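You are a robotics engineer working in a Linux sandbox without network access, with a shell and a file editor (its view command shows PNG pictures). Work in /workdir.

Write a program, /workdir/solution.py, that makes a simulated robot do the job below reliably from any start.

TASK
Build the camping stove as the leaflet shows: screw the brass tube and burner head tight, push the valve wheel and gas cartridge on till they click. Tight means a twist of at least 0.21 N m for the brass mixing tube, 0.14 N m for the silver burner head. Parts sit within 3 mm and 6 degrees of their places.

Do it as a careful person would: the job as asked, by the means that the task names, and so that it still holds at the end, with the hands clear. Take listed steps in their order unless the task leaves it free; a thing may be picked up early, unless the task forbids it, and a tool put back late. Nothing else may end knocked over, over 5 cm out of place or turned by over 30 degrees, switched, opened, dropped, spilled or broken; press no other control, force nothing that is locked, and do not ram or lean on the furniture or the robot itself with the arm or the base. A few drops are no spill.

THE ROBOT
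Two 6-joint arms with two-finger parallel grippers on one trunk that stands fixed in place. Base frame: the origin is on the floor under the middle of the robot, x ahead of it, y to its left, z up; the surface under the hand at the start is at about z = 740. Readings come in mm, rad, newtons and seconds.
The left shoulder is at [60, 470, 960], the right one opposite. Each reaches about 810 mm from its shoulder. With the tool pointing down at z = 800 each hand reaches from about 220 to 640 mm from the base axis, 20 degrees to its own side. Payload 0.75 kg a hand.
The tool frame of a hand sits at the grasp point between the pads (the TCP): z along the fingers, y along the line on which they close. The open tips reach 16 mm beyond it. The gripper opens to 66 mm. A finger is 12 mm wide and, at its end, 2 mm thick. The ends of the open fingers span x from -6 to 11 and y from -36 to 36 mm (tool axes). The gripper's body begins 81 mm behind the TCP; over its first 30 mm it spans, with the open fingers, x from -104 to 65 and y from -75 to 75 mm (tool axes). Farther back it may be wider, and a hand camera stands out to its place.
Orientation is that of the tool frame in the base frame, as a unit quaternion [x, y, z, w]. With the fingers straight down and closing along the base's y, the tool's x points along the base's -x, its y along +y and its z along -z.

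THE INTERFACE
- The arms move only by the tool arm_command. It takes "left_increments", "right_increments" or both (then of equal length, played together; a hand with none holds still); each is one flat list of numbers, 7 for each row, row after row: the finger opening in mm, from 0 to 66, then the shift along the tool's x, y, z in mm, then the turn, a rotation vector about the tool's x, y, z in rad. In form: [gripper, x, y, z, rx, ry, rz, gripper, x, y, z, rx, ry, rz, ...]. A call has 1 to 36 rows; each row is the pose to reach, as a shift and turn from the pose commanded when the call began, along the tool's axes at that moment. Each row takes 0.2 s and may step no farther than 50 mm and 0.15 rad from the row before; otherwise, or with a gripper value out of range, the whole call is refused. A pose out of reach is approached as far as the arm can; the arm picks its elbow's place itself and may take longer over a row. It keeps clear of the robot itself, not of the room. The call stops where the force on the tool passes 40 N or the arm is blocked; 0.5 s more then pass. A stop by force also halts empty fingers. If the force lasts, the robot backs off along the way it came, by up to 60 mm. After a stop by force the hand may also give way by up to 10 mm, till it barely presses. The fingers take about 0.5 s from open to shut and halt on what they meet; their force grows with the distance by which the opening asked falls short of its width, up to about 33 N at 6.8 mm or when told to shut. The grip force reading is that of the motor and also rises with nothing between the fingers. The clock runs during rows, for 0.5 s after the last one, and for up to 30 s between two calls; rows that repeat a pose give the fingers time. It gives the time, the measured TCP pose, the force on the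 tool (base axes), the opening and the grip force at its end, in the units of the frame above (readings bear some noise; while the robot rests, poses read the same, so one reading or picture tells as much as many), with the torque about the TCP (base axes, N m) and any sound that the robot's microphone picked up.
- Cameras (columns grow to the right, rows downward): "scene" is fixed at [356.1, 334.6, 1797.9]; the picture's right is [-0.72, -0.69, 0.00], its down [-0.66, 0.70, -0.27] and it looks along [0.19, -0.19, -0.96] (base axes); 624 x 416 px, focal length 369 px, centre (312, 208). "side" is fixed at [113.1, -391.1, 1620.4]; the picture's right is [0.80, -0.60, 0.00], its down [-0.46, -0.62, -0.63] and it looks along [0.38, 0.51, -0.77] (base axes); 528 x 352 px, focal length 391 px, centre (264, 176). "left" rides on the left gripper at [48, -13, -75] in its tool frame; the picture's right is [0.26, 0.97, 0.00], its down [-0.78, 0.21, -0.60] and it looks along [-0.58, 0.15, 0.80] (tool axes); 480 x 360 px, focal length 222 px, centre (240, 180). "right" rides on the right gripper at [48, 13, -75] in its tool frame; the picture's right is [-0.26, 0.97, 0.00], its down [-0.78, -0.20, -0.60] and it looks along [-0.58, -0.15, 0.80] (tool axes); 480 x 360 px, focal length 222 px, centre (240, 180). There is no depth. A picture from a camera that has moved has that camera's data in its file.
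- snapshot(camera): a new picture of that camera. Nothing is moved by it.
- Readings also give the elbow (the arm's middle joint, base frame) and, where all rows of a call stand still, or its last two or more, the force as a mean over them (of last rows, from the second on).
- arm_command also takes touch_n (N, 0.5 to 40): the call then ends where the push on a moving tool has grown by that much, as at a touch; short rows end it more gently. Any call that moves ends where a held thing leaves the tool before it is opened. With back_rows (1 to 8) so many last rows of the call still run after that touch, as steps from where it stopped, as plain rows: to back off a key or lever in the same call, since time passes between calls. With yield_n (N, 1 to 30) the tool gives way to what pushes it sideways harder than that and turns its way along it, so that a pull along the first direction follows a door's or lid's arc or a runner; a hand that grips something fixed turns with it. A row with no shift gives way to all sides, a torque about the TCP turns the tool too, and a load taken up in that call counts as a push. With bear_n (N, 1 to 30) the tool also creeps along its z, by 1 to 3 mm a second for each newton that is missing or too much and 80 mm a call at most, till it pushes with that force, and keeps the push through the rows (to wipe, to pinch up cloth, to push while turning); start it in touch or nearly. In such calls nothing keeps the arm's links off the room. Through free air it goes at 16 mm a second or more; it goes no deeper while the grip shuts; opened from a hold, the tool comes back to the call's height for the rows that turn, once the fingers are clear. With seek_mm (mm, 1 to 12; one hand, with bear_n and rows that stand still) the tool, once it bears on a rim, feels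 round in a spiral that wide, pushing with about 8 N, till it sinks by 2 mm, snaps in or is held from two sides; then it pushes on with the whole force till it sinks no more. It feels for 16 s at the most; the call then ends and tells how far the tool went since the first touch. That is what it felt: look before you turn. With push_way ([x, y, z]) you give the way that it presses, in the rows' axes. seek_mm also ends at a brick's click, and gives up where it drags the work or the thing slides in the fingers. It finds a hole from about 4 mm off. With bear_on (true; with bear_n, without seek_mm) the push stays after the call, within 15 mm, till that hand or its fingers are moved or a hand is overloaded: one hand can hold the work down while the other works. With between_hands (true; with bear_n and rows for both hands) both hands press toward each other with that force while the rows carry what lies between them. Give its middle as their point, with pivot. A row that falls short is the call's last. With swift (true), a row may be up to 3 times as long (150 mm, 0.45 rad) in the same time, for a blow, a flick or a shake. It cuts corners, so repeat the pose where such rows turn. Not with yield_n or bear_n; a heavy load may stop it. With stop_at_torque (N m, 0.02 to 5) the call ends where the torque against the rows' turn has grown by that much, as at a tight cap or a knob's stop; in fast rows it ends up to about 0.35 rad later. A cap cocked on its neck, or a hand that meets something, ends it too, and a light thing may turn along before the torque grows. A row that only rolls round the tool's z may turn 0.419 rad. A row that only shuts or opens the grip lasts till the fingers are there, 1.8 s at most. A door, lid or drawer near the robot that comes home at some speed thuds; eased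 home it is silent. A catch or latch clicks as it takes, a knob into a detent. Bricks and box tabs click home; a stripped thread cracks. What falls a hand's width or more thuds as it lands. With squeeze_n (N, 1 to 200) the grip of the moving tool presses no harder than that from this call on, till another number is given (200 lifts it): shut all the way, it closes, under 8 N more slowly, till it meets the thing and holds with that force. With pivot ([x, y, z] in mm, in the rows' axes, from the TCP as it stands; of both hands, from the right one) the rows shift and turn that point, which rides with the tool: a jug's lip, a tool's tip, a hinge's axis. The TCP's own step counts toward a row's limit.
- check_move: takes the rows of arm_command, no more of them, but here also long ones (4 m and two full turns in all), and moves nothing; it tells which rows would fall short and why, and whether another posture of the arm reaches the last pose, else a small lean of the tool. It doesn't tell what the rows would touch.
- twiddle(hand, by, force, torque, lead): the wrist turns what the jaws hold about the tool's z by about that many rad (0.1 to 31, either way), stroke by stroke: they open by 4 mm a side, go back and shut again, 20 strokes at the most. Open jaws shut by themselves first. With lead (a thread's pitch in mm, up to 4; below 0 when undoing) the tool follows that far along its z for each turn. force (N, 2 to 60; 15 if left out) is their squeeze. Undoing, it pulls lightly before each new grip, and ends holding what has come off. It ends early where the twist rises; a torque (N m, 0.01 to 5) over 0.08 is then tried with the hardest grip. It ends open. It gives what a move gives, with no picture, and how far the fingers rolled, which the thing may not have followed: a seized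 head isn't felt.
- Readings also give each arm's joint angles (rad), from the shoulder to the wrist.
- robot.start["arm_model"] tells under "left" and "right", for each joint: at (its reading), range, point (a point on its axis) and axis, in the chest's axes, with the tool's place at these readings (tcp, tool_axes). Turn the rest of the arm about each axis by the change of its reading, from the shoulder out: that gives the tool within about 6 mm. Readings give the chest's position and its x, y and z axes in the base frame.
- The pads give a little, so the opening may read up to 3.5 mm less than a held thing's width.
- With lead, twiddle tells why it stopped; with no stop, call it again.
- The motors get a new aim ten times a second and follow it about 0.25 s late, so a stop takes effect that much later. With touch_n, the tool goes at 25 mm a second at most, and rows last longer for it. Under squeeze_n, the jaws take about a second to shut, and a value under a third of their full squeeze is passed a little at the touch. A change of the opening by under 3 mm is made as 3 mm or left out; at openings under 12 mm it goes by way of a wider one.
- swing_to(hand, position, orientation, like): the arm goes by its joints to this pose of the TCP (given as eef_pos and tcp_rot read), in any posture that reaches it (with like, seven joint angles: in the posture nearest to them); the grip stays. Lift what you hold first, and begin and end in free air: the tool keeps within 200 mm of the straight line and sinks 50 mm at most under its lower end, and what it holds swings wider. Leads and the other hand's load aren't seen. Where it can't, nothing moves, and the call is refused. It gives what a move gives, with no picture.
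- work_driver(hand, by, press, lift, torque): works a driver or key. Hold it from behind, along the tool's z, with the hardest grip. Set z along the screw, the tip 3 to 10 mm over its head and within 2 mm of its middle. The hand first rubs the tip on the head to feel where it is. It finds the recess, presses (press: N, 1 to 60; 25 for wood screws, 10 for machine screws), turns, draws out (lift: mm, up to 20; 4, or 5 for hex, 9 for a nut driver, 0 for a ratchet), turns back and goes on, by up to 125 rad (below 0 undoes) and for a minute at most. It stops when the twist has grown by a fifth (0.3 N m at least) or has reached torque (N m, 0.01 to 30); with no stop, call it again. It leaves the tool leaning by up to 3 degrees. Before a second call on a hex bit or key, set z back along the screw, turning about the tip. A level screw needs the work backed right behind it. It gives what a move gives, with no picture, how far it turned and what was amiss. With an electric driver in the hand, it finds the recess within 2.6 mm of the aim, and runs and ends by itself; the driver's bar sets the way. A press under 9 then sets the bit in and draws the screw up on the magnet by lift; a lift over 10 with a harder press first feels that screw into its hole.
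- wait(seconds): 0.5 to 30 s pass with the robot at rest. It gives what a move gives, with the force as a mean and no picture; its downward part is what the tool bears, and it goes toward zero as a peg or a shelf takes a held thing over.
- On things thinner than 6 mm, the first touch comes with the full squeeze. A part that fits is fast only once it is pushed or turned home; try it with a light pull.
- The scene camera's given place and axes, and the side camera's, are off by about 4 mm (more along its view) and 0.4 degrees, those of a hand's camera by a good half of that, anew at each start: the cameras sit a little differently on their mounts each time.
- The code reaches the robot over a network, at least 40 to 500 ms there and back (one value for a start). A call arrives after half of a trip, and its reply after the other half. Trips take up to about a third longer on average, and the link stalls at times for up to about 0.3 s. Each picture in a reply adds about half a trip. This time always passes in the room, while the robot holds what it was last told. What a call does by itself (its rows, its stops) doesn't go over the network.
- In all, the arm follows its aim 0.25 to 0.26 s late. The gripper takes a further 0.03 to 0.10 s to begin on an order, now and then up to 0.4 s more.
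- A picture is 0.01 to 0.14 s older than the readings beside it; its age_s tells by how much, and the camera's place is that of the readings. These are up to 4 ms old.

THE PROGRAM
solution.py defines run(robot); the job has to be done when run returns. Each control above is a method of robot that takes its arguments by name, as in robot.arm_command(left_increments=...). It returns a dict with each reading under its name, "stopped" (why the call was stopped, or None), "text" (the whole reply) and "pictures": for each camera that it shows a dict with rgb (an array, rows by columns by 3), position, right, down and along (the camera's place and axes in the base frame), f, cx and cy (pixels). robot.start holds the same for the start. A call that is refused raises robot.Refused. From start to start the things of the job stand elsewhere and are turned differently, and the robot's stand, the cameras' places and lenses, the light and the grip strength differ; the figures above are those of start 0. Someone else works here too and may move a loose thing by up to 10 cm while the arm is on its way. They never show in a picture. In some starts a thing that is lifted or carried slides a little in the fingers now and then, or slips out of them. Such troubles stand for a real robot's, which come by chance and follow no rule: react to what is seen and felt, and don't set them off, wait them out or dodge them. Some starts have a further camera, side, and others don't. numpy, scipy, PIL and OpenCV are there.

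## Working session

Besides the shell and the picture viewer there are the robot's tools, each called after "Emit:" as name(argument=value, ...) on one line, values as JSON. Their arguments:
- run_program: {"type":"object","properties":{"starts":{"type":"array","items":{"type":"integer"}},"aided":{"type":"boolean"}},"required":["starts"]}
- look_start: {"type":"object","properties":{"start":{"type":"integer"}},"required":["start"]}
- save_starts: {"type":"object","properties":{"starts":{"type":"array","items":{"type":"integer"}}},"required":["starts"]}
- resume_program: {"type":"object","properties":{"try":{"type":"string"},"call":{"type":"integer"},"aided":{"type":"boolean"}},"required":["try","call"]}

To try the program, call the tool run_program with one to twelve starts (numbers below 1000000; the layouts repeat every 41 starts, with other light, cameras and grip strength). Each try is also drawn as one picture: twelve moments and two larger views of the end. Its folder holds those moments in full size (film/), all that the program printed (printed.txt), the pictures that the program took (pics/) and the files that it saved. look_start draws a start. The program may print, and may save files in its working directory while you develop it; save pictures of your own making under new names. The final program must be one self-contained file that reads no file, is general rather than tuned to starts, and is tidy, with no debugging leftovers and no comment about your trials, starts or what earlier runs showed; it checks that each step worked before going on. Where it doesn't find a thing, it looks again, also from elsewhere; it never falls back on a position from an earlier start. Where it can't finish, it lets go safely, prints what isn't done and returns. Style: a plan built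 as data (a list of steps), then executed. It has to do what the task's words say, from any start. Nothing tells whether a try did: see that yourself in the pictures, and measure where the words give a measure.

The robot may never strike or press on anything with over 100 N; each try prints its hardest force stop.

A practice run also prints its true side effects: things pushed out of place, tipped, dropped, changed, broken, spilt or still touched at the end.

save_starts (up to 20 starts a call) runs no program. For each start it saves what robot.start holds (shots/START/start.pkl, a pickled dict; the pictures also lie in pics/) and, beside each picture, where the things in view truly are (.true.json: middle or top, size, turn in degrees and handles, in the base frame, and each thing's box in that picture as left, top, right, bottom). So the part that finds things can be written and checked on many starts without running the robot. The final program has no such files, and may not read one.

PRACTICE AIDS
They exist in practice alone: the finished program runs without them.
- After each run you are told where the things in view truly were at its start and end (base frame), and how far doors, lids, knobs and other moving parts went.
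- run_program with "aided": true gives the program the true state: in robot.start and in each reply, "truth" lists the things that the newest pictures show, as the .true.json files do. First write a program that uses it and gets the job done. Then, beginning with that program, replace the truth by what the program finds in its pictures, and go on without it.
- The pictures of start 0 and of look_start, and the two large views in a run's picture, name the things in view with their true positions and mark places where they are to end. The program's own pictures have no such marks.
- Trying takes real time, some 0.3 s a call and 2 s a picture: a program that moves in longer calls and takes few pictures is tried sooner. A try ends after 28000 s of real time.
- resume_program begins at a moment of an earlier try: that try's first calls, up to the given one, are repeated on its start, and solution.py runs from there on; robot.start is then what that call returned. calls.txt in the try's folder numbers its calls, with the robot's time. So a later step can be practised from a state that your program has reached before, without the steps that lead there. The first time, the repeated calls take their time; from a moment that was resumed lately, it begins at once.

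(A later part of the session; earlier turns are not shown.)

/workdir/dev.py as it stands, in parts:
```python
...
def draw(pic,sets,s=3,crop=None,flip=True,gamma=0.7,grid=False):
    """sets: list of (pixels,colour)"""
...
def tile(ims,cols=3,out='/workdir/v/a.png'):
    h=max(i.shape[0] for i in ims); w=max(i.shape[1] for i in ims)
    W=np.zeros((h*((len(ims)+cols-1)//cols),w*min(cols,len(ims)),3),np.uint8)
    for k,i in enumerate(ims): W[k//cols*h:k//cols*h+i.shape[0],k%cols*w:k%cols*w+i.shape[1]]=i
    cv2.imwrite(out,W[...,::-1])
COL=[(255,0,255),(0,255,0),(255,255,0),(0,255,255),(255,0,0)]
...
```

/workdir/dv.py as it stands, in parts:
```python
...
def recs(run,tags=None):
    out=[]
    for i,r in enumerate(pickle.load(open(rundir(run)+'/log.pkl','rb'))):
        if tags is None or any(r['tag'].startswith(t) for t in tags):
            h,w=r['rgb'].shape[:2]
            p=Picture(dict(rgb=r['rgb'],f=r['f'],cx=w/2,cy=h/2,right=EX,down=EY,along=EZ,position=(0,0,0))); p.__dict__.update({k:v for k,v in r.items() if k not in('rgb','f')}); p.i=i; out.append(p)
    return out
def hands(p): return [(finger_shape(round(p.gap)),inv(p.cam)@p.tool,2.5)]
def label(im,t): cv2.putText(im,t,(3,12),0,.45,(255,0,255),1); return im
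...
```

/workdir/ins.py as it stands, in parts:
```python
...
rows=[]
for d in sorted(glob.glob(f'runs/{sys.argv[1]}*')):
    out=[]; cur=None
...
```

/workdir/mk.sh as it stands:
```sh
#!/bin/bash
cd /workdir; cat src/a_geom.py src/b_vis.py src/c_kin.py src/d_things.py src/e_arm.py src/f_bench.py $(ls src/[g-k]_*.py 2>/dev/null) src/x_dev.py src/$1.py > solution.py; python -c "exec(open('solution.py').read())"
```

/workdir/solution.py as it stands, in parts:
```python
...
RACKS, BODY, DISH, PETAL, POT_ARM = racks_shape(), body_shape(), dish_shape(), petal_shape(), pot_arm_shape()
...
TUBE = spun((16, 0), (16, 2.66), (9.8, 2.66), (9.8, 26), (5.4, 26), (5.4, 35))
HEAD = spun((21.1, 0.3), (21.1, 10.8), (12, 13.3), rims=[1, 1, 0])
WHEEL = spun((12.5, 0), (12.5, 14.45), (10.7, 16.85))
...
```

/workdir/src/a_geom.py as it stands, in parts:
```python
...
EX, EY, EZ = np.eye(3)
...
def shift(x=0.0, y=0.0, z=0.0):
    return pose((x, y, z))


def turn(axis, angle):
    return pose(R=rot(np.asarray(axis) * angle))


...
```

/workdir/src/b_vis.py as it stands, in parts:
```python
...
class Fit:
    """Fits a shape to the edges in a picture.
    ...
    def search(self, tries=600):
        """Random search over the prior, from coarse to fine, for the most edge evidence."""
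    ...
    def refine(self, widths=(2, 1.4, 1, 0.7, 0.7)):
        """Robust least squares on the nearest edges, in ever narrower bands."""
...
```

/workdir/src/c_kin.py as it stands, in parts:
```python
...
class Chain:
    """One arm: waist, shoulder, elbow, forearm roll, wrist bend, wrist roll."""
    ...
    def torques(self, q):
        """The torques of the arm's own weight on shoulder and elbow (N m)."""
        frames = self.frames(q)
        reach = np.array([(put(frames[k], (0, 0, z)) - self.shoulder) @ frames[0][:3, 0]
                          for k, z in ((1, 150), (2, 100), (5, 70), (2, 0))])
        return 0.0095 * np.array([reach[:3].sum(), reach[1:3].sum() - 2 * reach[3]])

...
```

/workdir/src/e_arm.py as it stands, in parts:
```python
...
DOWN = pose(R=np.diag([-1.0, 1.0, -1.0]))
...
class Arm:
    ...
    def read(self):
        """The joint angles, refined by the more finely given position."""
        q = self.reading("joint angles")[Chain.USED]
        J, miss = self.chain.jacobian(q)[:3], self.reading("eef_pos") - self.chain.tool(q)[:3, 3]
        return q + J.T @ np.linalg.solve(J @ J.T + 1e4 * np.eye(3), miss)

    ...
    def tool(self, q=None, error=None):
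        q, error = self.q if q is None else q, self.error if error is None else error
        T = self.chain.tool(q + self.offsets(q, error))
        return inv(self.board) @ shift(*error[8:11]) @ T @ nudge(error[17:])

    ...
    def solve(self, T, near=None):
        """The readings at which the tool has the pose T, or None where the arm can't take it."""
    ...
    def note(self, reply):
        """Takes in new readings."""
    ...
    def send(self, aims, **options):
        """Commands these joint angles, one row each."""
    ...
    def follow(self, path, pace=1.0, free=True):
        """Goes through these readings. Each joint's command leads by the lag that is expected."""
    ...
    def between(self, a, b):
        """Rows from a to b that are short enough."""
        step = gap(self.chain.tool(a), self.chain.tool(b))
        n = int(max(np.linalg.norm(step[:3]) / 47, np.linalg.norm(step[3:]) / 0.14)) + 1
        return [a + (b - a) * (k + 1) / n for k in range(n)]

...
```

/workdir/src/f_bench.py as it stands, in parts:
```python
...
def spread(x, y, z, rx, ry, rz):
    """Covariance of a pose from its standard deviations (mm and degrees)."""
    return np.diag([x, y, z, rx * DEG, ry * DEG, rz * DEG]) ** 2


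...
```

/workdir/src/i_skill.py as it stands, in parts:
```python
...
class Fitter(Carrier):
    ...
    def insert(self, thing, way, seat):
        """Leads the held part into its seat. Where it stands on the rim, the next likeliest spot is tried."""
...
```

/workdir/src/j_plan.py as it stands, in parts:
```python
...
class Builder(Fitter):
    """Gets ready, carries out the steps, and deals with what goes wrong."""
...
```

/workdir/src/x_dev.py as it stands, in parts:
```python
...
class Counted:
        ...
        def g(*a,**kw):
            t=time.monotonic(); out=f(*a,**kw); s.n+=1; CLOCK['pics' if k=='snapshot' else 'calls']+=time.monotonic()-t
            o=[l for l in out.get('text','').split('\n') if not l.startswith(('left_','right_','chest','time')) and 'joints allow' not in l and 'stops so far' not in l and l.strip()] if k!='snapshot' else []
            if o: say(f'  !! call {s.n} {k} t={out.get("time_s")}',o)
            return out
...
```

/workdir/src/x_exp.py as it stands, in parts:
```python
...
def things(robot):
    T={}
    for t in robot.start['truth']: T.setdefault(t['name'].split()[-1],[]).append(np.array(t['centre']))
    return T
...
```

```bash
cd /workdir; sed -n 44,75p runs/032_start49/notes.txt | grep -v "look n\|board n" | cut -c1-200; echo; n=$(grep -n "fingers shut" runs/032_start42/notes.txt | head -1 | cut -d: -f1); sed -n "$((n-16)),$((n+62))p" runs/032_start42/notes.txt | grep -v "look n\|board n" | cut -c1-170
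```

```text
[163] pull 11.06 24.31 [-20.83  -5.55  -0.15   0.01   0.02   2.35] [44.17 -9.29  0.77  1.94  2.66 -7.15] [23.3  7.7  3.6]
[166] pull 11.65 21.22 [-23.94  -6.6   -0.2    0.     0.02   2.69] [ 49.8  -11.48   0.79   1.95   3.07  -7.6 ] [21.6  9.9  2.7]
[168] pull 11.78 17.26 [-27.89  -8.09  -0.27  -0.     0.02   3.13] [ 56.95 -13.9    0.85   1.91   3.26  -9.02] [21.2  9.8  4.5]
[171] pull 12.29 14.13 [-31.06  -9.2   -0.36  -0.     0.02   3.53] [ 62.94 -15.85   0.71   1.83   3.38 -10.5 ] [22.1  9.1  4.7]
[173] pull 12.77 12.17 [-32.99 -10.01  -0.44  -0.01   0.02   3.74] [ 69.05 -17.76   0.92   1.79   3.64 -11.53] [22.3 10.3  5.5]
[176] pull 13.36 9.94 [-35.18 -10.97  -0.51  -0.01   0.03   4.  ] [ 74.6  -20.15   0.77   1.97   3.69 -12.61] [22.6 11.9  6. ]
  !! call 79 arm_command t=178.3 ['stopped in row 5 (left hand): the held thing left the tool; the commanded pose is now the measured one']
[178] TROUBLE the left hand was stopped: stopped in row 5 (left hand): the held thing left the tool; the commanded pose is now the measured one
[194] pull 3.0 8.64 [-36.45 -11.52  -0.64  -0.01   0.03   4.15] [-0.6   0.4   0.26  0.12 -0.24 -0.37] [ 2.5 -1.   6.9]
[197] pull 5.29 8.64 [-36.45 -11.53  -0.68  -0.01   0.03   4.14] [-0.31  0.51  0.08  0.26 -0.27 -0.36] [15.9 -1.2  0.2]
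[199] pull 7.66 8.6 [-36.5  -11.52  -0.74  -0.02   0.04   4.15] [-0.32  0.58  0.01  0.92  0.19 -1.08] [24.8 -2.7  0.6]
[201] pull 9.22 7.48 [-37.69 -11.76  -0.82  -0.02   0.04   4.31] [ 2.47  0.35 -0.03  1.17  0.78 -1.7 ] [22.4  0.7  0.2]
[204] pull 9.62 5.06 [-40.16 -12.49  -0.88  -0.02   0.04   4.58] [ 9.05 -0.59  0.68  1.1   2.07 -2.4 ] [22.8  0.9  0.9]
[206] pull 10.31 3.29 [-41.93 -13.16  -0.97  -0.02   0.04   4.79] [13.64 -1.47  0.71  1.12  2.18 -2.89] [21.7  2.8  0.6]
[209] pull 10.4 1.23 [-44.05 -13.82  -1.02  -0.02   0.04   5.05] [17.63 -2.46  0.89  1.07  2.56 -3.38] [21.8  4.6  1.4]
CHECKPOINT dish call 106

[352] spots tube [-154.   -240.      1.04] [-158.   -246.      0.89] [ 158.   -270.      0.32] [ 108.   -350.      0.29]
[352] spots head [ -42.   -288.      2.03] [ -40.   -292.      1.95]
[352] spots wheel [  20.   -232.      2.03] [  18.   -232.      1.92] [242.   480.     0.64] [ 8.   78.    0.57]
[352] spots tube [-154.   -240.      1.04] [-158.   -246.      0.89] [ 158.   -270.      0.32] [ 108.   -350.      0.29]
  r tube n199 sup0.76 z0.6 [-0.75 -0.12 -0.04 -0.05 -0.01 -0.  ] #50
[366] direct 1.24 stretch 466.39 tilt 20.0
  l tube n218 sup0.71 z1.6 [ 1.39 -0.15  0.05 -0.18  0.03  0.  ] #51
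  l tube n217 sup0.65 z0.4 [ 0.05 -0.11 -0.1   0.01  0.06  0.  ] #52
  l tube n216 sup0.63 z1.1 [ 0.36 -0.15 -0.05  0.25  0.2  -0.01] #53
[406] pick left tube gap 29.6 off [-0.84 -1.69  0.03  0.44 -0.25 -0.12]
[406] TROUBLE the fingers shut to 30 mm on the tube
CHECKPOINT tube+ call 165
[412] STEP tube
[423] spots tube [-156.   -238.      1.05] [-160.   -246.      0.91] [ 158.   -270.      0.32] [ 106.   -348.      0.29]
[423] spots head [ -42.   -288.      2.03] [ -40.   -292.      1.95]
[423] spots wheel [  20.   -232.      2.07] [  18.   -232.      1.97] [242.   480.     0.67] [12.   78.    0.59]
[423] spots tube [-156.   -238.      1.05] [-160.   -246.      0.91] [ 158.   -270.      0.32] [ 106.   -348.      0.29]
  r tube n224 sup0.10 z0.2 [-0.08 -0.22 -0.   -0.   -0.   -0.  ] #56
  r tube n201 sup0.15 z2.6 [ 0.6   3.83 -0.04 -0.04 -0.03  0.  ] #57
[466] spots tube
[485] spots tube
[508] spots tube
[512] spots tube
[512] TROUBLE the tube isn't to be found
CHECKPOINT tube++ call 190
[512] STEP tube
[522] spots tube [ -86.   -232.      1.95] [ -90.  -236.     1.9] [ 158.   -270.      0.32] [ 106.   -348.      0.28]
[522] spots head [ -42.   -288.      2.03] [ -40.   -292.      1.95]
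[522] spots wheel [  20.   -232.      2.05] [  18.   -232.      1.96] [242.   480.     0.69] [10.   78.    0.59]
[522] spots tube [ -86.   -232.      1.95] [ -90.  -236.     1.9] [ 158.   -270.      0.32] [ 106.   -348.      0.28]
  r tube n197 sup0.72 z0.8 [ 0.64  0.72 -0.15  0.   -0.02  0.  ] #64
[536] direct 2.09 stretch 466.31 tilt 20.0
  l tube n206 sup0.75 z1.1 [ 0.37 -0.59  0.01 -0.23  0.02 -0.  ] #65
  l tube n218 sup0.72 z0.6 [ 0.07 -0.15  0.1  -0.16 -0.01  0.  ] #66
  l tube n204 sup0.70 z0.5 [ 0.07 -0.15 -0.07 -0.09  0.1   0.01] #67
[572] pick left tube gap 18.6 off [-0.53 -0.48 -0.7   0.22 -0.02 -0.13]
  l body n769 sup0.74 z1.6 [ 0.93 -0.17 -0.19 -0.08  0.11  0.12] #68
  l near n149 sup0.67 z1.1 [ 0.77 -0.62 -0.03  0.38  0.67  0.01] #68
  l far n149 sup0.67 z0.6 [ 0.86 -0.64 -0.15  0.44  0.8   0.  ] #68
[586]   toward [0. 0.] 22.3 -> [ 0.27 -2.16 22.35 -0.37 -0.08 -0.14] [ 4.3 -3.1  2.2]
[587]   toward [0. 0.] 17.3 -> [ 2.53 -1.09 19.32 -0.3  -0.41  0.21] [-1.5  0.7  3.8]
  l body n731 sup0.75 z0.4 [-0.18  0.09 -0.02 -0.04 -0.02 -0.02] #69
  l near n150 sup0.69 z0.3 [-0.1  -0.02  0.15 -0.09  0.03 -0.  ] #69
  l far n150 sup0.69 z0.3 [-0.12 -0.02  0.15 -0.08  0.04  0.  ] #69
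[592]   try 0 [0. 0.] [0. 0.] [-0.12  0.39 15.01]
[594]   toward [0. 0.] 6.3 -> [ 1.34 -0.46  7.89 -0.07 -0.04 -0.26] [-0.1  0.6  3.4]
[597]   toward [0. 0.] 3.3 -> [ 1.19 -0.99  5.26 -0.31 -0.35 -6.94] [-2.9  0.   0.6]
[601]   push 5 -> [ 1.05 -0.69  4.21  0.   -0.11 -0.38] [ 1.9 -1.4  1.9]
[606] stroke left 2.88 tilt 0.0 [0.51 0.77 1.14 0.07 1.26 1.39]
  l body n946 sup0.73 z0.9 [-0.32  0.42  0.01 -0.05  0.09 -0.02] #70
  l tube n218 sup0.73 z1.1 [ 0.25  0.09 -0.89  0.02 -0.23 -0.  ] #70
[625]    turn 0.35 h 2.81 twist 0.03 lag -13.93 [-0.62 -0.75  0.25] [-11.2   7.4   2.4]
[627]    turn 0.7 h 2.81 twist 0.04 lag -15.58 [-0.78 -0.85  0.14] [-3.6  2.   3.7]
[630]    turn 1.05 h 2.81 twist 0.05 lag -11.84 [-0.93 -0.74  0.22] [-9.9  5.6  1.7]
[632]    turn 1.4 h 2.81 twist -0.0 lag -8.91 [-1.46 -0.67  0.44] [-11.8   7.1   4.3]
[635]    turn 1.75 h 2.81 twist 0.07 lag -10.98 [-1.54 -0.38  0.39] [ 3.3 -2.6  7.6]
```

```bash
cd /workdir; cat > t21.py <<'E'
exec(open('dv.py').read())
ims=[]
R=recs(f'032_start42')
for i in (50,51,53,56,57,58,59,64):
    p=R[i]; sets=[(f[2],COL[k%5]) for k,f in enumerate(p.fits) if f[0] in('tube',) and len(f[2])]
    ims.append(label(cv2.resize(draw(p,sets,1,None),(400,300)),f'{i} {p.t:.0f}'))
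tile(ims,4,'/workdir/v/a.png')
E
OMP_NUM_THREADS=1 python t21.py; sed -n 160,192p runs/032_start42/calls.txt | tr '\n' ';'
```

```text
160 403.1 s arm_command;161 404.2 s arm_command;162 406.0 s arm_command;163 407.0 s arm_command;164 408.8 s arm_command;165 411.5 s arm_command;166 418.5 s arm_command;167 423.2 s arm_command;168 423.5 s snapshot;169 424.2 s snapshot;170 432.3 s arm_command;171 437.7 s arm_command;172 438.0 s snapshot;173 442.6 s arm_command;174 442.9 s snapshot;175 450.4 s arm_command;176 457.2 s arm_command;177 459.0 s arm_command;178 465.6 s arm_command;179 465.9 s snapshot;180 473.0 s arm_command;181 479.8 s arm_command;182 485.2 s arm_command;183 485.5 s snapshot;184 492.8 s arm_command;185 498.2 s arm_command;186 505.0 s arm_command;187 507.5 s arm_command;188 507.8 s snapshot;189 512.2 s arm_command;190 512.4 s snapshot;191 519.6 s arm_command;192 522.2 s arm_command;
```

View /workdir/v/a.png

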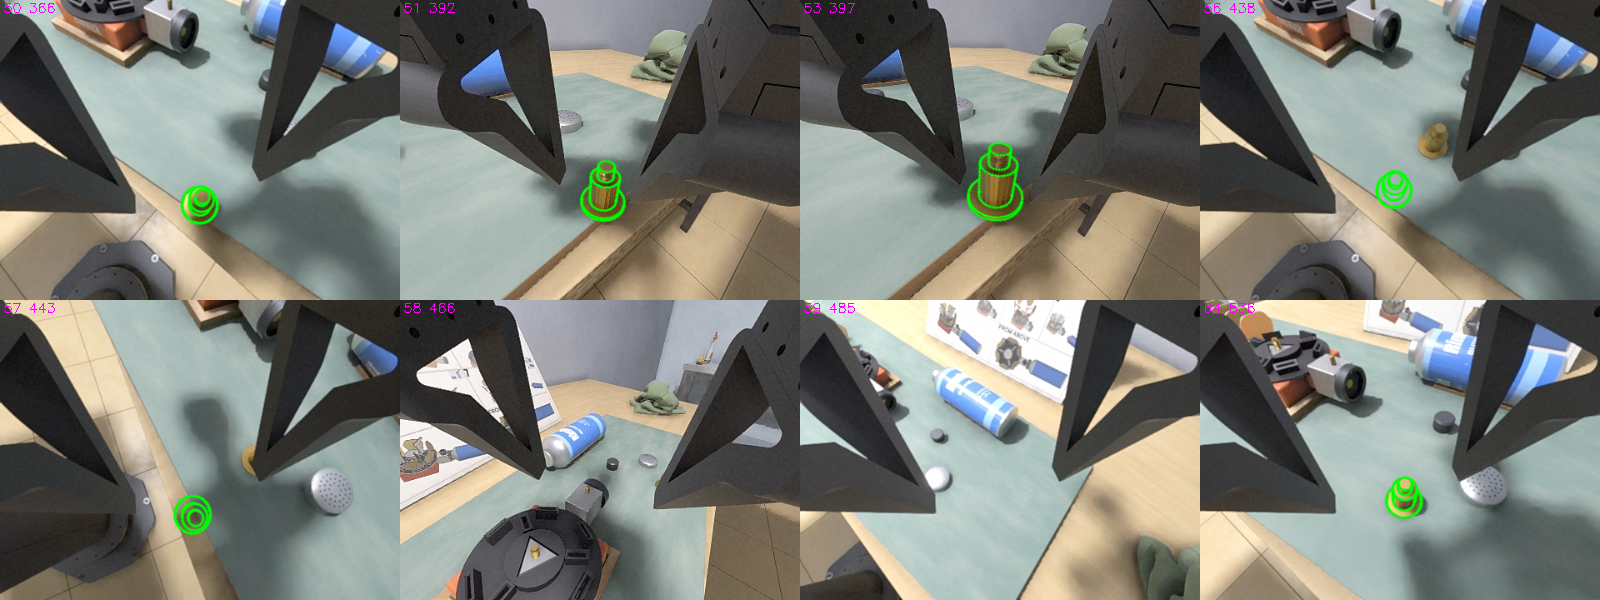

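```bash
cd /workdir; cat > t21.py <<'E'
exec(open('dv.py').read())
S=dict(tube=TUBE,head=HEAD,wheel=WHEEL,dish=DISH)
for s in (42,43,44,48,49,50,51,53,56,66,80):
  R=recs(f'032_start{s}',['tube','head','wheel']); out=[]
  for a,p in zip(R,R[1:]):
    pass
  for k,p in enumerate(R[:-1]):
    if p.side is None or p.tag not in S: continue
    fs=[f for f in p.fits if f[0]==p.tag]
    if len(fs)!=1 or p.things[p.tag][2,3]>5: continue
    h=p.tool[2,3]
    if h>34: continue
    f=Fit(p,S[p.tag],fs[0][1],spread(2,2,4,.2,.2,.01),hands(p)).search().refine()
    lk=[g for g in p.fits if g[0]=='look'][0]
    out.append(f'{p.tag[0]}{p.side[0]}#{p.i} dz{(p.cam@f.T)[2,3]:.1f} n{len(lk[2])}')
  print(s,*out,sep=' | ')
E
OMP_NUM_THREADS=1 python t21.py; grep -n "#5[0-3]$" runs/032_start42/notes.txt
```

```text
42 | tl#53 dz-0.3 n42 | tl#67 dz-0.3 n44 | hr#83 dz0.4 n8 | hl#87 dz-0.0 n49 | wr#103 dz0.2 n2 | wl#107 dz-0.9 n45
43 | tl#52 dz0.3 n125 | hr#68 dz-0.1 n18 | hl#72 dz0.2 n130 | wr#87 dz0.8 n2
44 | tl#48 dz0.6 n24 | hr#63 dz1.5 n6 | wr#78 dz0.4 n165
48 | tr#32 dz0.6 n0 | hr#49 dz0.6 n27 | wr#65 dz0.1 n269
49 | tr#60 dz-0.6 n334 | hr#80 dz-0.1 n303 | wr#101 dz0.1 n33
50 | tr#53 dz-1.6 n0 | tl#57 dz-1.6 n92 | hr#77 dz-0.6 n80 | hl#81 dz-0.3 n87 | wr#99 dz-0.9 n145
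51 | tr#32 dz-1.7 n55 | hr#54 dz-0.3 n116 | wr#73 dz4.8 n0
53 | tl#36 dz-0.3 n23 | hl#55 dz-4.9 n55 | wr#70 dz1.8 n0 | wl#74 dz-1.8 n48
56 | tr#36 dz0.5 n16 | tl#40 dz-0.1 n15 | hl#55 dz0.2 n110 | wr#70 dz0.1 n12
66 | tr#32 dz0.3 n0 | hr#50 dz-0.0 n355 | wr#67 dz7.1 n10
80 | tr#51 dz0.3 n9 | hl#72 dz0.3 n81 | wr#93 dz0.1 n0
115:  r look n236 sup0.77 z0.8 [-0.12 -0.09 -0.08 -0.01  0.1  -0.05] #50
116:  r tube n199 sup0.76 z0.6 [-0.75 -0.12 -0.04 -0.05 -0.01 -0.  ] #50
118:  l look n45 sup0.88 z0.3 [ 0.03  0.04  0.04  0.04 -0.   -0.02] #51
119:  l tube n218 sup0.71 z1.6 [ 1.39 -0.15  0.05 -0.18  0.03  0.  ] #51
120:  l look n42 sup0.89 z0.3 [ 0.04  0.09  0.02  0.   -0.01 -0.01] #52
121:  l tube n217 sup0.65 z0.4 [ 0.05 -0.11 -0.1   0.01  0.06  0.  ] #52
122:  l look n42 sup0.89 z0.4 [ 0.05  0.09  0.05  0.02 -0.   -0.01] #53
123:  l tube n216 sup0.63 z1.1 [ 0.36 -0.15 -0.05  0.25  0.2  -0.01] #53
```

```bash
cd /workdir; cp -r src old/src8; cat ed.py; cat mk2.sh; cat mock.py | head -70; cat src/x_exp.py | head -5; python - <<'E'
import pickle
s=pickle.load(open('shots/0/start.pkl','rb')); print(s.keys()); print(s['arm_model']['left']['range'])
E
```

```text
def sub(f,a,b,n=1):
    f='/workdir/src/'+f; s=open(f).read(); assert s.count(a)>=1,(f,a); open(f,'w').write(s.replace(a,b,n))
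def between(f,a,b,new):
    f='/workdir/src/'+f; s=open(f).read(); i=s.index(a); j=s.index(b,i) if b else len(s); open(f,'w').write(s[:i]+new+s[j:])
#!/bin/bash
export OMP_NUM_THREADS=1; k=0
for n in "$@"; do k=$((k+1)); mkdir -p v/m$k; (cd v/m$k; ln -sf ../../shots ../../solution.py .; python ../../mock.py $n; grep -E "relay|TROUBLE|Error|pull|line" notes.txt | cut -c1-150 | head -24) > v/o$k.txt 2>&1 & done; wait; for j in $(seq $k); do cat v/o$j.txt; done
"""kinematic stand-in for smoke tests: python mock.py START"""
import json,sys
exec(open('solution.py').read())
class Mock:
    class Refused(Exception): pass
    def __init__(s,n):
        s.start=pickle.load(open(f'shots/{n}/start.pkl','rb')); T=json.load(open(f'shots/{n}/pics/000_scene.true.json'))['things']
        names={t['name'] for t in T}
        s.start['truth']=T+[t for t in json.load(open(f'shots/{n}/pics/000_side.true.json'))['things'] if t['name'] not in names]
        s.C={k:Chain(s.start,k) for k in('left','right')}; s.r=dict(s.start); s.r['text']=''; s.calls=s.pics=0
        s.q={k:np.array(s.start[k+'_joint angles'])[Chain.USED] for k in s.C}; s.g={k:66 for k in s.C}
    def reply(s):
        s.r=dict(s.r); s.calls+=1
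        for k,C in s.C.items():
            s.r[k+'_joint angles']=np.insert(s.q[k],2,0); s.r[k+'_eef_pos']=C.tool(s.q[k])[:3,3]
            g=s.g[k]; B=BENCH[0]; a=B.left if k=='left' else B.right
            for t in B.things.values():
                if t.shape in SORTS and (t is a.held or t.shape.distance(put(inv(t.T)@a.tool(s.q[k]),[[3,0,10],[3,0,0]]),5)<2.5): g=max(g,SORTS[t.shape].width-1.2)
            if g<2 and TAG[0]=='': g=13
            s.r[k+'_finger_gap']=g
        return s.r
    def arm_command(s,**kw):
        for k,C in s.C.items():
            if k+'_increments' in kw:
                rows=np.array(kw[k+'_increments']).reshape(-1,7); T0=P=C.tool(s.q[k]); assert len(rows)<=36
                for r in rows:
                    T=T0@nudge(r[1:]); d=gap(P,T); assert np.linalg.norm(d[:3])<50 and np.linalg.norm(d[3:])<.15,d
                    s.q[k]=C.solve(T,s.q[k]); P=T; s.g[k]=r[0]; s.r['time_s']+=.2
                    assert (s.q[k]>C.low).all() and (s.q[k]<C.high).all(),s.q[k]
        s.r['time_s']+=.5; return s.reply()
    def snapshot(s,camera): s.pics+=1; return s.start
    def wait(s,**k): return s.reply()
    twiddle=wait
def _look(s,arm):
    s.robot._r.pics+=1; p=type('P',(),{})(); p.located=True; return p
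Bench.look=_look; Bench.measure=lambda s,*a,**k:True; Arm.BANDS=Arm.BANDS*1e-3
def checkpoint(*a): pass
Carrier.check_hold=lambda *a:None
def _sf(s,arm,p,thing,seat):
    f=type("F",(),{})(); f.support=.7; f.count=99; f.cov=FIRM; f.T=inv(arm.camera())@seat.T; return f
Fitter.seat_fit=_sf
def TRACE(*a): pass
def tr(F): return {t['name'].split()[-1]:t for t in F.robot.start['truth']}
def fb(F): c=tr(F)['board']['centre']; F.true=shift(c[0],c[1]+60,755); F.bench.shift_board(F.true); F.cameras['scene']=inv(F.true)
def sv(F):
    for a in F.bench.arms: F.bench.park(a)
    for n in('dish','tube','head','wheel'):
        t=tr(F)[n]; th=F.bench.things[n]
        if th.lost: th.lay(None,LYING,inv(F.true)@shift(*t['centre'][:2],755)@turn(EZ,(t['yaw']+180)*DEG))
def loc(F,th): sv(F); assert F.close_look(th.T[:3,3]*[1,1,0],150+1.2*th.shape.ball[1])[0]
def ov(F,name,slid=0):
    a=F.bench.left; v=a.chain.tool(a.q)[:3,3]-put(F.true,(165,-500,0)); an=np.arctan2(v[1],v[0])-np.arctan2(790,-260)
    p=type('P',(),{})(); p.given=np.eye(4); return p,inv(F.true@shift(165,-500)@turn(EZ,an)@shift(-165,500))
Finder.find_board=fb; Finder.survey=sv; Finder.locate=loc; Finder.overview=ov
Bench.snapped=lambda s:np.random.rand()<.3 or getattr(s,'sn',0)
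_sn=Bench.snapped
def sn(s): s.sn=_sn(s); return s.sn
Bench.snapped=sn
def li(s): s.sn=0
Bench.listen=li; Fitter.twist=lambda s,a:.4
if __name__=='__main__':
  for n in sys.argv[1:]:
    m=Mock(int(n)); t0=time.time(); run(m); print('start',n,'calls',m.calls,'pics',m.pics,'robot s',round(m.r['time_s']),'cpu',round(time.time()-t0))

import pickle
DOWN=np.diag([-1.,1.,-1.])
LOG=[]
class Arm0:
dict_keys(['stopped', 'text', 'time_s', 'left_eef_pos', 'left_tcp_rot', 'left_wrist_force', 'left_moment', 'left_finger_gap', 'left_gripper_force', 'left_joint angles', 'left_elbow', 'right_eef_pos', 'right_tcp_rot', 'right_wrist_force', 'right_moment', 'right_finger_gap', 'right_gripper_force', 'right_joint angles', 'right_elbow', 'chest position', 'chest axes', 'pictures', 'arm_model'])
[[-3.05433, 3.05433], [-1.81514, 1.22173], [0.0, 0.0], [0.03491, 3.10669], [-3.05433, 3.05433], [-1.8326, 2.19911], [-3.05433, 3.05433]]
```

```bash
cd /workdir; cat > src/e17.py <<'E'
def main(robot):
    W=Builder(robot); B=W.bench
    def probe(arm):
        sg=np.sign(arm.chain.shoulder[1])
        for x,y,z,h in((300,490,1040,0),(400,250,1000,0.8),(520,330,950,-0.8)):
            q=arm.chain.solve(shift(x,y*sg,z)@turn(EZ,h)@DOWN); d=[]
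            for s in(1,-1):
                arm.send(arm.between(arm.aim,q+s*.05)*1); arm.send(list(np.linspace(q+s*.05,q,6)[1:])+[q]); d.append(arm.aim-arm.q)
            print(arm.side,(x,y,z),np.round(np.mean(d,0)*1e3,1),'band',np.round((d[1]-d[0])*500,1))
        arm.follow([arm.parking])
    for arm in B.arms: arm.follow([arm.parking])
    for arm in B.arms:
        probe(arm)
        T=arm.chain.tool(arm.parking+[.1,0,0,0,0,0])
        r=robot.swing_to(hand=arm.side,position=T[:3,3].tolist(),orientation=Rotation.from_matrix(T[:3,:3]).as_quat().tolist(),like=np.insert(arm.parking,2,0).tolist())
        print([l for l in r['text'].split('\n') if not l.startswith(('left_','right_','chest'))]); arm.note(r); arm.aim=arm.chain.solve(T); print('after swing',np.round((arm.aim-arm.q)*1e3,1))
        probe(arm)
E
./mk.sh e17
```

```text
(no output)
```

Emit:
run_program(starts=[53])

```text
start 53: the program ran to its end; ended at 23 s after 8 calls; force stops 0; side effects: none; picture: runs/033_start53/film.png
truly, at the start (base frame, mm): black slotted dish middle [328.0, -184.0, 763.0], turned 84.0 degrees; steel pot arm middle [374.0, 489.0, 789.0], turned 0.0 degrees; steel pot arm middle [374.0, 439.0, 789.0], turned 0.0 degrees; steel pot arm middle [374.0, 389.0, 789.0], turned 0.0 degrees; gold wind petal middle [508.0, 524.0, 784.0], turned 0.0 degrees; gold wind petal middle [508.0, 484.0, 784.0], turned 0.0 degrees; gold wind petal middle [508.0, 444.0, 784.0], turned 0.0 degrees; gold wind petal middle [508.0, 404.0, 784.0], turned 0.0 degrees; gold wind petal middle [508.0, 364.0, 784.0], turned 0.0 degrees; gold wind petal middle [508.0, 324.0, 784.0], turned 0.0 degrees; brass mixing tube middle [394.0, 27.0, 772.0], turned 141.0 degrees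; silver burner head middle [301.0, -19.0, 762.0], turned -29.0 degrees; black valve wheel middle [470.0, -97.0, 763.0], turned 13.0 degrees; blue gas cartridge middle [573.0, -33.0, 787.0], turned -180.0 degrees; stove board middle [458.0, 140.0, 753.0], turned -90.0 degrees; orange stove body middle [458.0, 166.0, 786.0], turned -90.0 degrees
truly, at the end (base frame, mm): black slotted dish middle [328.0, -184.0, 763.0], turned 84.0 degrees; steel pot arm middle [374.0, 489.0, 789.0], turned 0.0 degrees; steel pot arm middle [374.0, 439.0, 789.0], turned 0.0 degrees; steel pot arm middle [374.0, 389.0, 789.0], turned 0.0 degrees; gold wind petal middle [508.0, 524.0, 784.0], turned 0.0 degrees; gold wind petal middle [508.0, 484.0, 784.0], turned 0.0 degrees; gold wind petal middle [508.0, 444.0, 784.0], turned 0.0 degrees; gold wind petal middle [508.0, 404.0, 784.0], turned 0.0 degrees; gold wind petal middle [508.0, 364.0, 784.0], turned 0.0 degrees; gold wind petal middle [508.0, 324.0, 784.0], turned 0.0 degrees; brass mixing tube middle [394.0, 27.0, 772.0], turned 141.0 degrees; silver burner head middle [301.0, -19.0, 762.0], turned -29.0 degrees; black valve wheel middle [470.0, -97.0, 763.0], turned 13.0 degrees; blue gas cartridge middle [573.0, -33.0, 787.0], turned -180.0 degrees; green hiking shorts middle [529.0, -543.0, 773.0], its own corners (two of the hem, then the upper outer ends) [[481.0, -533.0, 741.0], [487.0, -650.0, 741.0], [596.0, -664.0, 745.0], [622.0, -515.0, 743.0]], the middle of its top edge [550.0, -619.0, 741.0], 19% lying open; orange stove body middle [458.0, 166.0, 786.0], turned -90.0 degrees
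left (300, 490, 1040) [ 2.5 -1.6 -5.4 -5.3  3.4  0.9] band [0.3 5.2 8.7 2.2 3.  2. ]
CRASH Trouble('a move of the left hand was refused: row 5 steps farther than a row can; nothing moved')
```

```bash
cd /workdir; sed -i 's/arm.send(arm.between(arm.aim,q+s\*.05)\*1)/arm.follow([q+s*.05],free=False)/' src/e17.py; sed -i 's/arm.send(list(np.linspace(q+s\*.05,q,6)\[1:\])+\[q\])/arm.send(list(np.linspace(arm.aim,q,6)[1:])+[q])/' src/e17.py; ./mk.sh e17
```

```text
(no output)
```

Emit:
run_program(starts=[53])

```text
start 53: the program ran to its end; ended at 163 s after 61 calls; force stops 0; side effects: none; picture: runs/034_start53/film.png
truly, at the start (base frame, mm): black slotted dish middle [328.0, -184.0, 763.0], turned 84.0 degrees; steel pot arm middle [374.0, 489.0, 789.0], turned 0.0 degrees; steel pot arm middle [374.0, 439.0, 789.0], turned 0.0 degrees; steel pot arm middle [374.0, 389.0, 789.0], turned 0.0 degrees; gold wind petal middle [508.0, 524.0, 784.0], turned 0.0 degrees; gold wind petal middle [508.0, 484.0, 784.0], turned 0.0 degrees; gold wind petal middle [508.0, 444.0, 784.0], turned 0.0 degrees; gold wind petal middle [508.0, 404.0, 784.0], turned 0.0 degrees; gold wind petal middle [508.0, 364.0, 784.0], turned 0.0 degrees; gold wind petal middle [508.0, 324.0, 784.0], turned 0.0 degrees; brass mixing tube middle [394.0, 27.0, 772.0], turned 141.0 degrees; silver burner head middle [301.0, -19.0, 762.0], turned -29.0 degrees; black valve wheel middle [470.0, -97.0, 763.0], turned 13.0 degrees; blue gas cartridge middle [573.0, -33.0, 787.0], turned -180.0 degrees; stove board middle [458.0, 140.0, 753.0], turned -90.0 degrees; orange stove body middle [458.0, 166.0, 786.0], turned -90.0 degrees
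truly, at the end (base frame, mm): black slotted dish middle [328.0, -184.0, 763.0], turned 84.0 degrees; steel pot arm middle [374.0, 489.0, 789.0], turned 0.0 degrees; steel pot arm middle [374.0, 439.0, 789.0], turned 0.0 degrees; steel pot arm middle [374.0, 389.0, 789.0], turned 0.0 degrees; gold wind petal middle [508.0, 524.0, 784.0], turned 0.0 degrees; gold wind petal middle [508.0, 484.0, 784.0], turned 0.0 degrees; gold wind petal middle [508.0, 444.0, 784.0], turned 0.0 degrees; gold wind petal middle [508.0, 404.0, 784.0], turned 0.0 degrees; gold wind petal middle [508.0, 364.0, 784.0], turned 0.0 degrees; gold wind petal middle [508.0, 324.0, 784.0], turned 0.0 degrees; brass mixing tube middle [394.0, 27.0, 772.0], turned 141.0 degrees; silver burner head middle [301.0, -19.0, 762.0], turned -29.0 degrees; black valve wheel middle [470.0, -97.0, 763.0], turned 13.0 degrees; blue gas cartridge middle [573.0, -33.0, 787.0], turned -180.0 degrees; green hiking shorts middle [529.0, -543.0, 773.0], its own corners (two of the hem, then the upper outer ends) [[481.0, -533.0, 741.0], [487.0, -650.0, 741.0], [596.0, -664.0, 745.0], [622.0, -515.0, 743.0]], the middle of its top edge [550.0, -619.0, 741.0], 19% lying open; orange stove body middle [458.0, 166.0, 786.0], turned -90.0 degrees
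left (300, 490, 1040) [ 2.6 -4.5 -5.7 -7.2  0.2 -0.1] band [0.1 5.2 6.8 2.1 3.2 3. ]
left (400, 250, 1000) [ 0.4 -6.5 -2.4  2.8 -0.7 -0.7] band [ 3.6 11.6  6.4  4.6  2.2  7. ]
left (520, 330, 950) [  0.7 -12.4   5.5  -2.1  -6.7   2.9] band [ 2.7 13.9  4.6 -0.3  4.1  3.5]
['time_s: 54.5']
after swing [ 4.6  1.5 -3.8 -1.7  0.2  2.3]
left (300, 490, 1040) [-0.8 -6.3 -9.8  4.   1.   0.4] band [4.  8.8 3.8 2.5 4.4 3.5]
left (400, 250, 1000) [  2.2 -12.8 -12.4   0.2   2.4   0.8] band [ 3.6 11.9  4.1  0.   6.   5.5]
left (520, 330, 950) [  0.9 -18.8  -7.6  -0.   -2.2   1.4] band [ 3.3 13.2  8.6 -0.1 -0.7  5. ]
right (300, 490, 1040) [ 20.4   4.9 -15.4 -18.9   6.6  18.9] band [4.  8.4 6.3 1.6 3.8 4. ]
right (400, 250, 1000) [  3.    5.3 -12.6  -8.9   5.2   2.3] band [ 5.7  9.6  8.8 -1.4  3.8  6. ]
right (520, 330, 950) [  5.9  -1.5 -11.5 -15.5   3.1   7.9] band [ 1.5 17.9  1.3  1.5  7.3  1.5]
['time_s: 127.4']
after swing [ 1.8 -0.3 -4.1  0.5  0.4  0.3]
right (300, 490, 1040) [-1.3 -6.6 -8.5  3.9  0.9 -5.6] band [4.5 9.  6.  0.5 2.9 4.5]
right (400, 250, 1000) [  0.4 -15.   -9.4   0.8   0.7  -2.2] band [ 2.4 13.2  6.4  4.   3.7  1.5]
right (520, 330, 950) [  0.7 -20.5  -5.9   0.1   0.4   4.4] band [ 0.8 17.   4.6  3.3  4.3  2. ]
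```

```bash
cd /workdir; cat > t21.py <<'E'
exec(open('dv.py').read())
st=pickle.load(open('shots/0/start.pkl','rb')); C=Chain(st,'left')
for x,y,z,h in((300,490,1040,0),(400,250,1000,0.8),(520,330,950,-0.8)):
    q=C.solve(shift(x,y,z)@turn(EZ,h)@DOWN); print(C.torques(q))
for n in (0,5,17,30):
    for t in json.load(open(f'shots/{n}/pics/000_scene.true.json'))['things']:
        if 'cartr' in t['name']: print(t)
E
python t21.py; grep -h "pick.*cartridge" runs/0{29,30,31,32}*/notes.txt | cut -c1-100; grep -h -B0 "^\[.*direct" runs/032_start66/notes.txt | tail -1
```

```text
[2.14 3.79]
[6.05 3.76]
[7.89 3.74]
{'name': 'blue gas cartridge', 'centre': [673.0, -83.0, 787.0], 'size': [65.0, 65.0, 187.0], 'yaw': -180.0, 'tilt': 90, 'foot_top_z': [755.0, 820.0], 'box': [305, 102, 359, 155]}
{'name': 'blue gas cartridge', 'centre': [673.0, -33.0, 787.0], 'size': [65.0, 65.0, 187.0], 'yaw': -180.0, 'tilt': 90, 'foot_top_z': [755.0, 820.0], 'box': [359, 166, 427, 219]}
{'name': 'blue gas cartridge', 'centre': [573.0, -83.0, 787.0], 'size': [65.0, 65.0, 187.0], 'yaw': -180.0, 'tilt': 90, 'foot_top_z': [755.0, 820.0], 'box': [294, 82, 371, 131]}
{'name': 'blue gas cartridge', 'centre': [573.0, -183.0, 787.0], 'size': [65.0, 65.0, 187.0], 'yaw': -180.0, 'tilt': 90, 'foot_top_z': [755.0, 820.0], 'box': [318, 118, 383, 163]}
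[1562] pick right cartridge gap 64.0 off [-0.52 -0.49 -0.12  0.28  0.4   0.14]
[1708] pick right cartridge gap 64.8 off [ 0.89 -0.78  0.81 -0.26  0.49 -0.18]
[1521] pick right cartridge gap 64.0 off [ 0.05 -0.47 -0.24  0.19  0.14  0.02]
[1991] pick right cartridge gap 65.0 off [ 1.09 -1.57 -0.55 -0.18 -0.22 -0.12]
[1830] pick right cartridge gap 64.4 off [-0.93  0.02  0.64 -0.15  0.03  0.51]
[1594] pick right cartridge gap 64.2 off [-0.34 -0.83 -0.41  0.86 -0.23  0.17]
[1855] pick right cartridge gap 63.8 off [-0.72 -0.77 -0.05  0.2  -0.04  0.07]
[1802] pick right cartridge gap 64.4 off [-0.14 -1.   -0.06  0.18 -0.21  0.09]
[1465] pick right cartridge gap 64.1 off [-2.06  0.78  0.72 -0.5   0.29 -0.41]
[1558] pick right cartridge gap 63.6 off [0.09 0.14 0.82 0.09 0.15 0.16]
[1770] pick right cartridge gap 64.0 off [-0.61 -0.64  0.11 -0.09 -0.3   0.01]
[1746] direct 0.05 stretch 412.58 tilt 90.0
```

```bash
cd /workdir; cat > rev.py <<'E'
"""python rev.py RUN : per plate lean/in-plane tilt after laying -> in the (last) review"""
import sys,glob,re,numpy as np
for d in sorted(glob.glob(f'runs/{sys.argv[1]}*')):
    first={}; rev={}; inrev=False
    for l in open(d+'/notes.txt'):
        m=re.match(r'\[\d+\] STEP (.*)',l)
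        if m:
            inrev=m[1]=='review'
            if inrev: rev={}
        m=re.match(r'\[\d+\] seated (.*?) \[(.*?)\] .* (\S+)$',l)
        if m:
            v=np.r_[np.array(m[2].split(),float),float(m[3])]
            if inrev: rev.setdefault(m[1],[]).append(v)
            else: first.setdefault(m[1],v)
    out=[]
    for k,v in rev.items():
        v=np.array(v); g=v[v[:,6]>.4]; n=k.replace('pot arm ','a').replace('petal ','p')[:2]
        if not len(g): out.append(n+':??'); continue
        m=np.median(g,0); f=first.get(k,np.zeros(7))
        out.append(f'{n}:{m[3]:.0f},{f[4]:.1f}>{m[4]:.1f}'+(f',z{m[2]:.1f}' if abs(m[2])>.9 else '')+(f',x{m[0]:.1f}' if abs(m[0])>1.5 else ''))
    if out: print(d.split('start')[-1],*out)
E
python rev.py 032
```

```text
43 a1:0,-0.7>4.7 a2:-1,-2.6>5.1 a3:0,0.1>0.1 p1:5,-0.2>0.2 p2:5,-1.9>0.0 p3:6,-0.6>0.2 p4:6,2.7>0.3 p5:5,1.6>0.4 p6:5,-0.3>0.5
48 a1:0,1.8>-1.0 a2:0,-0.6>-0.5 a3:-4,-0.5>-0.3 p1:5,-1.5>-0.2 p2:5,0.9>0.3 p3:5,-0.9>0.9 p4:5,-0.8>-0.1 p5:5,1.2>0.3 p6:5,0.8>0.3
50 a1:-0,-0.6>-0.8 a2:-0,-1.2>-0.2 a3:0,-0.1>-0.1 p1:5,-2.2>-0.6 p2:5,-0.1>-0.3 p3:6,-1.3>-0.8 p4:6,0.6>-0.2 p5:5,0.8>0.2 p6:5,-2.2>-0.5
53 a1:0,4.0>-0.3 a2:0,-0.1>-0.1 a3:3,-0.3>-0.2 p1:5,0.5>-2.2 p2:6,0.8>-0.2 p3:5,-1.0>-0.0 p4:5,0.5>0.5 p5:5,1.5>0.3 p6:5,-0.2>0.6
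56 a1:-0,-1.0>-1.1 a2:0,-2.9>-0.2 a3:0,0.0>-0.0 p1:5,0.5>-0.1 p2:5,0.5>-0.5 p3:5,-0.8>-0.6 p4:5,2.0>0.7 p5:5,0.6>0.2 p6:5,-0.3>0.1
58 a1:1,-0.8>-0.9 a2:-0,0.2>-1.0 p2:6,1.6>-0.4 p3:5,-1.0>0.1 p4:5,-2.1>-1.2 p6:5,0.5>0.7
66 a1:-4,0.4>-1.0 a2:0,-1.7>-0.6 a3:3,-0.4>4.5 p1:5,-0.8>-0.3 p2:5,1.9>-0.1 p3:5,-1.4>4.9 p4:5,1.8>0.5 p5:6,1.2>-3.5 p6:5,0.7>0.1
```

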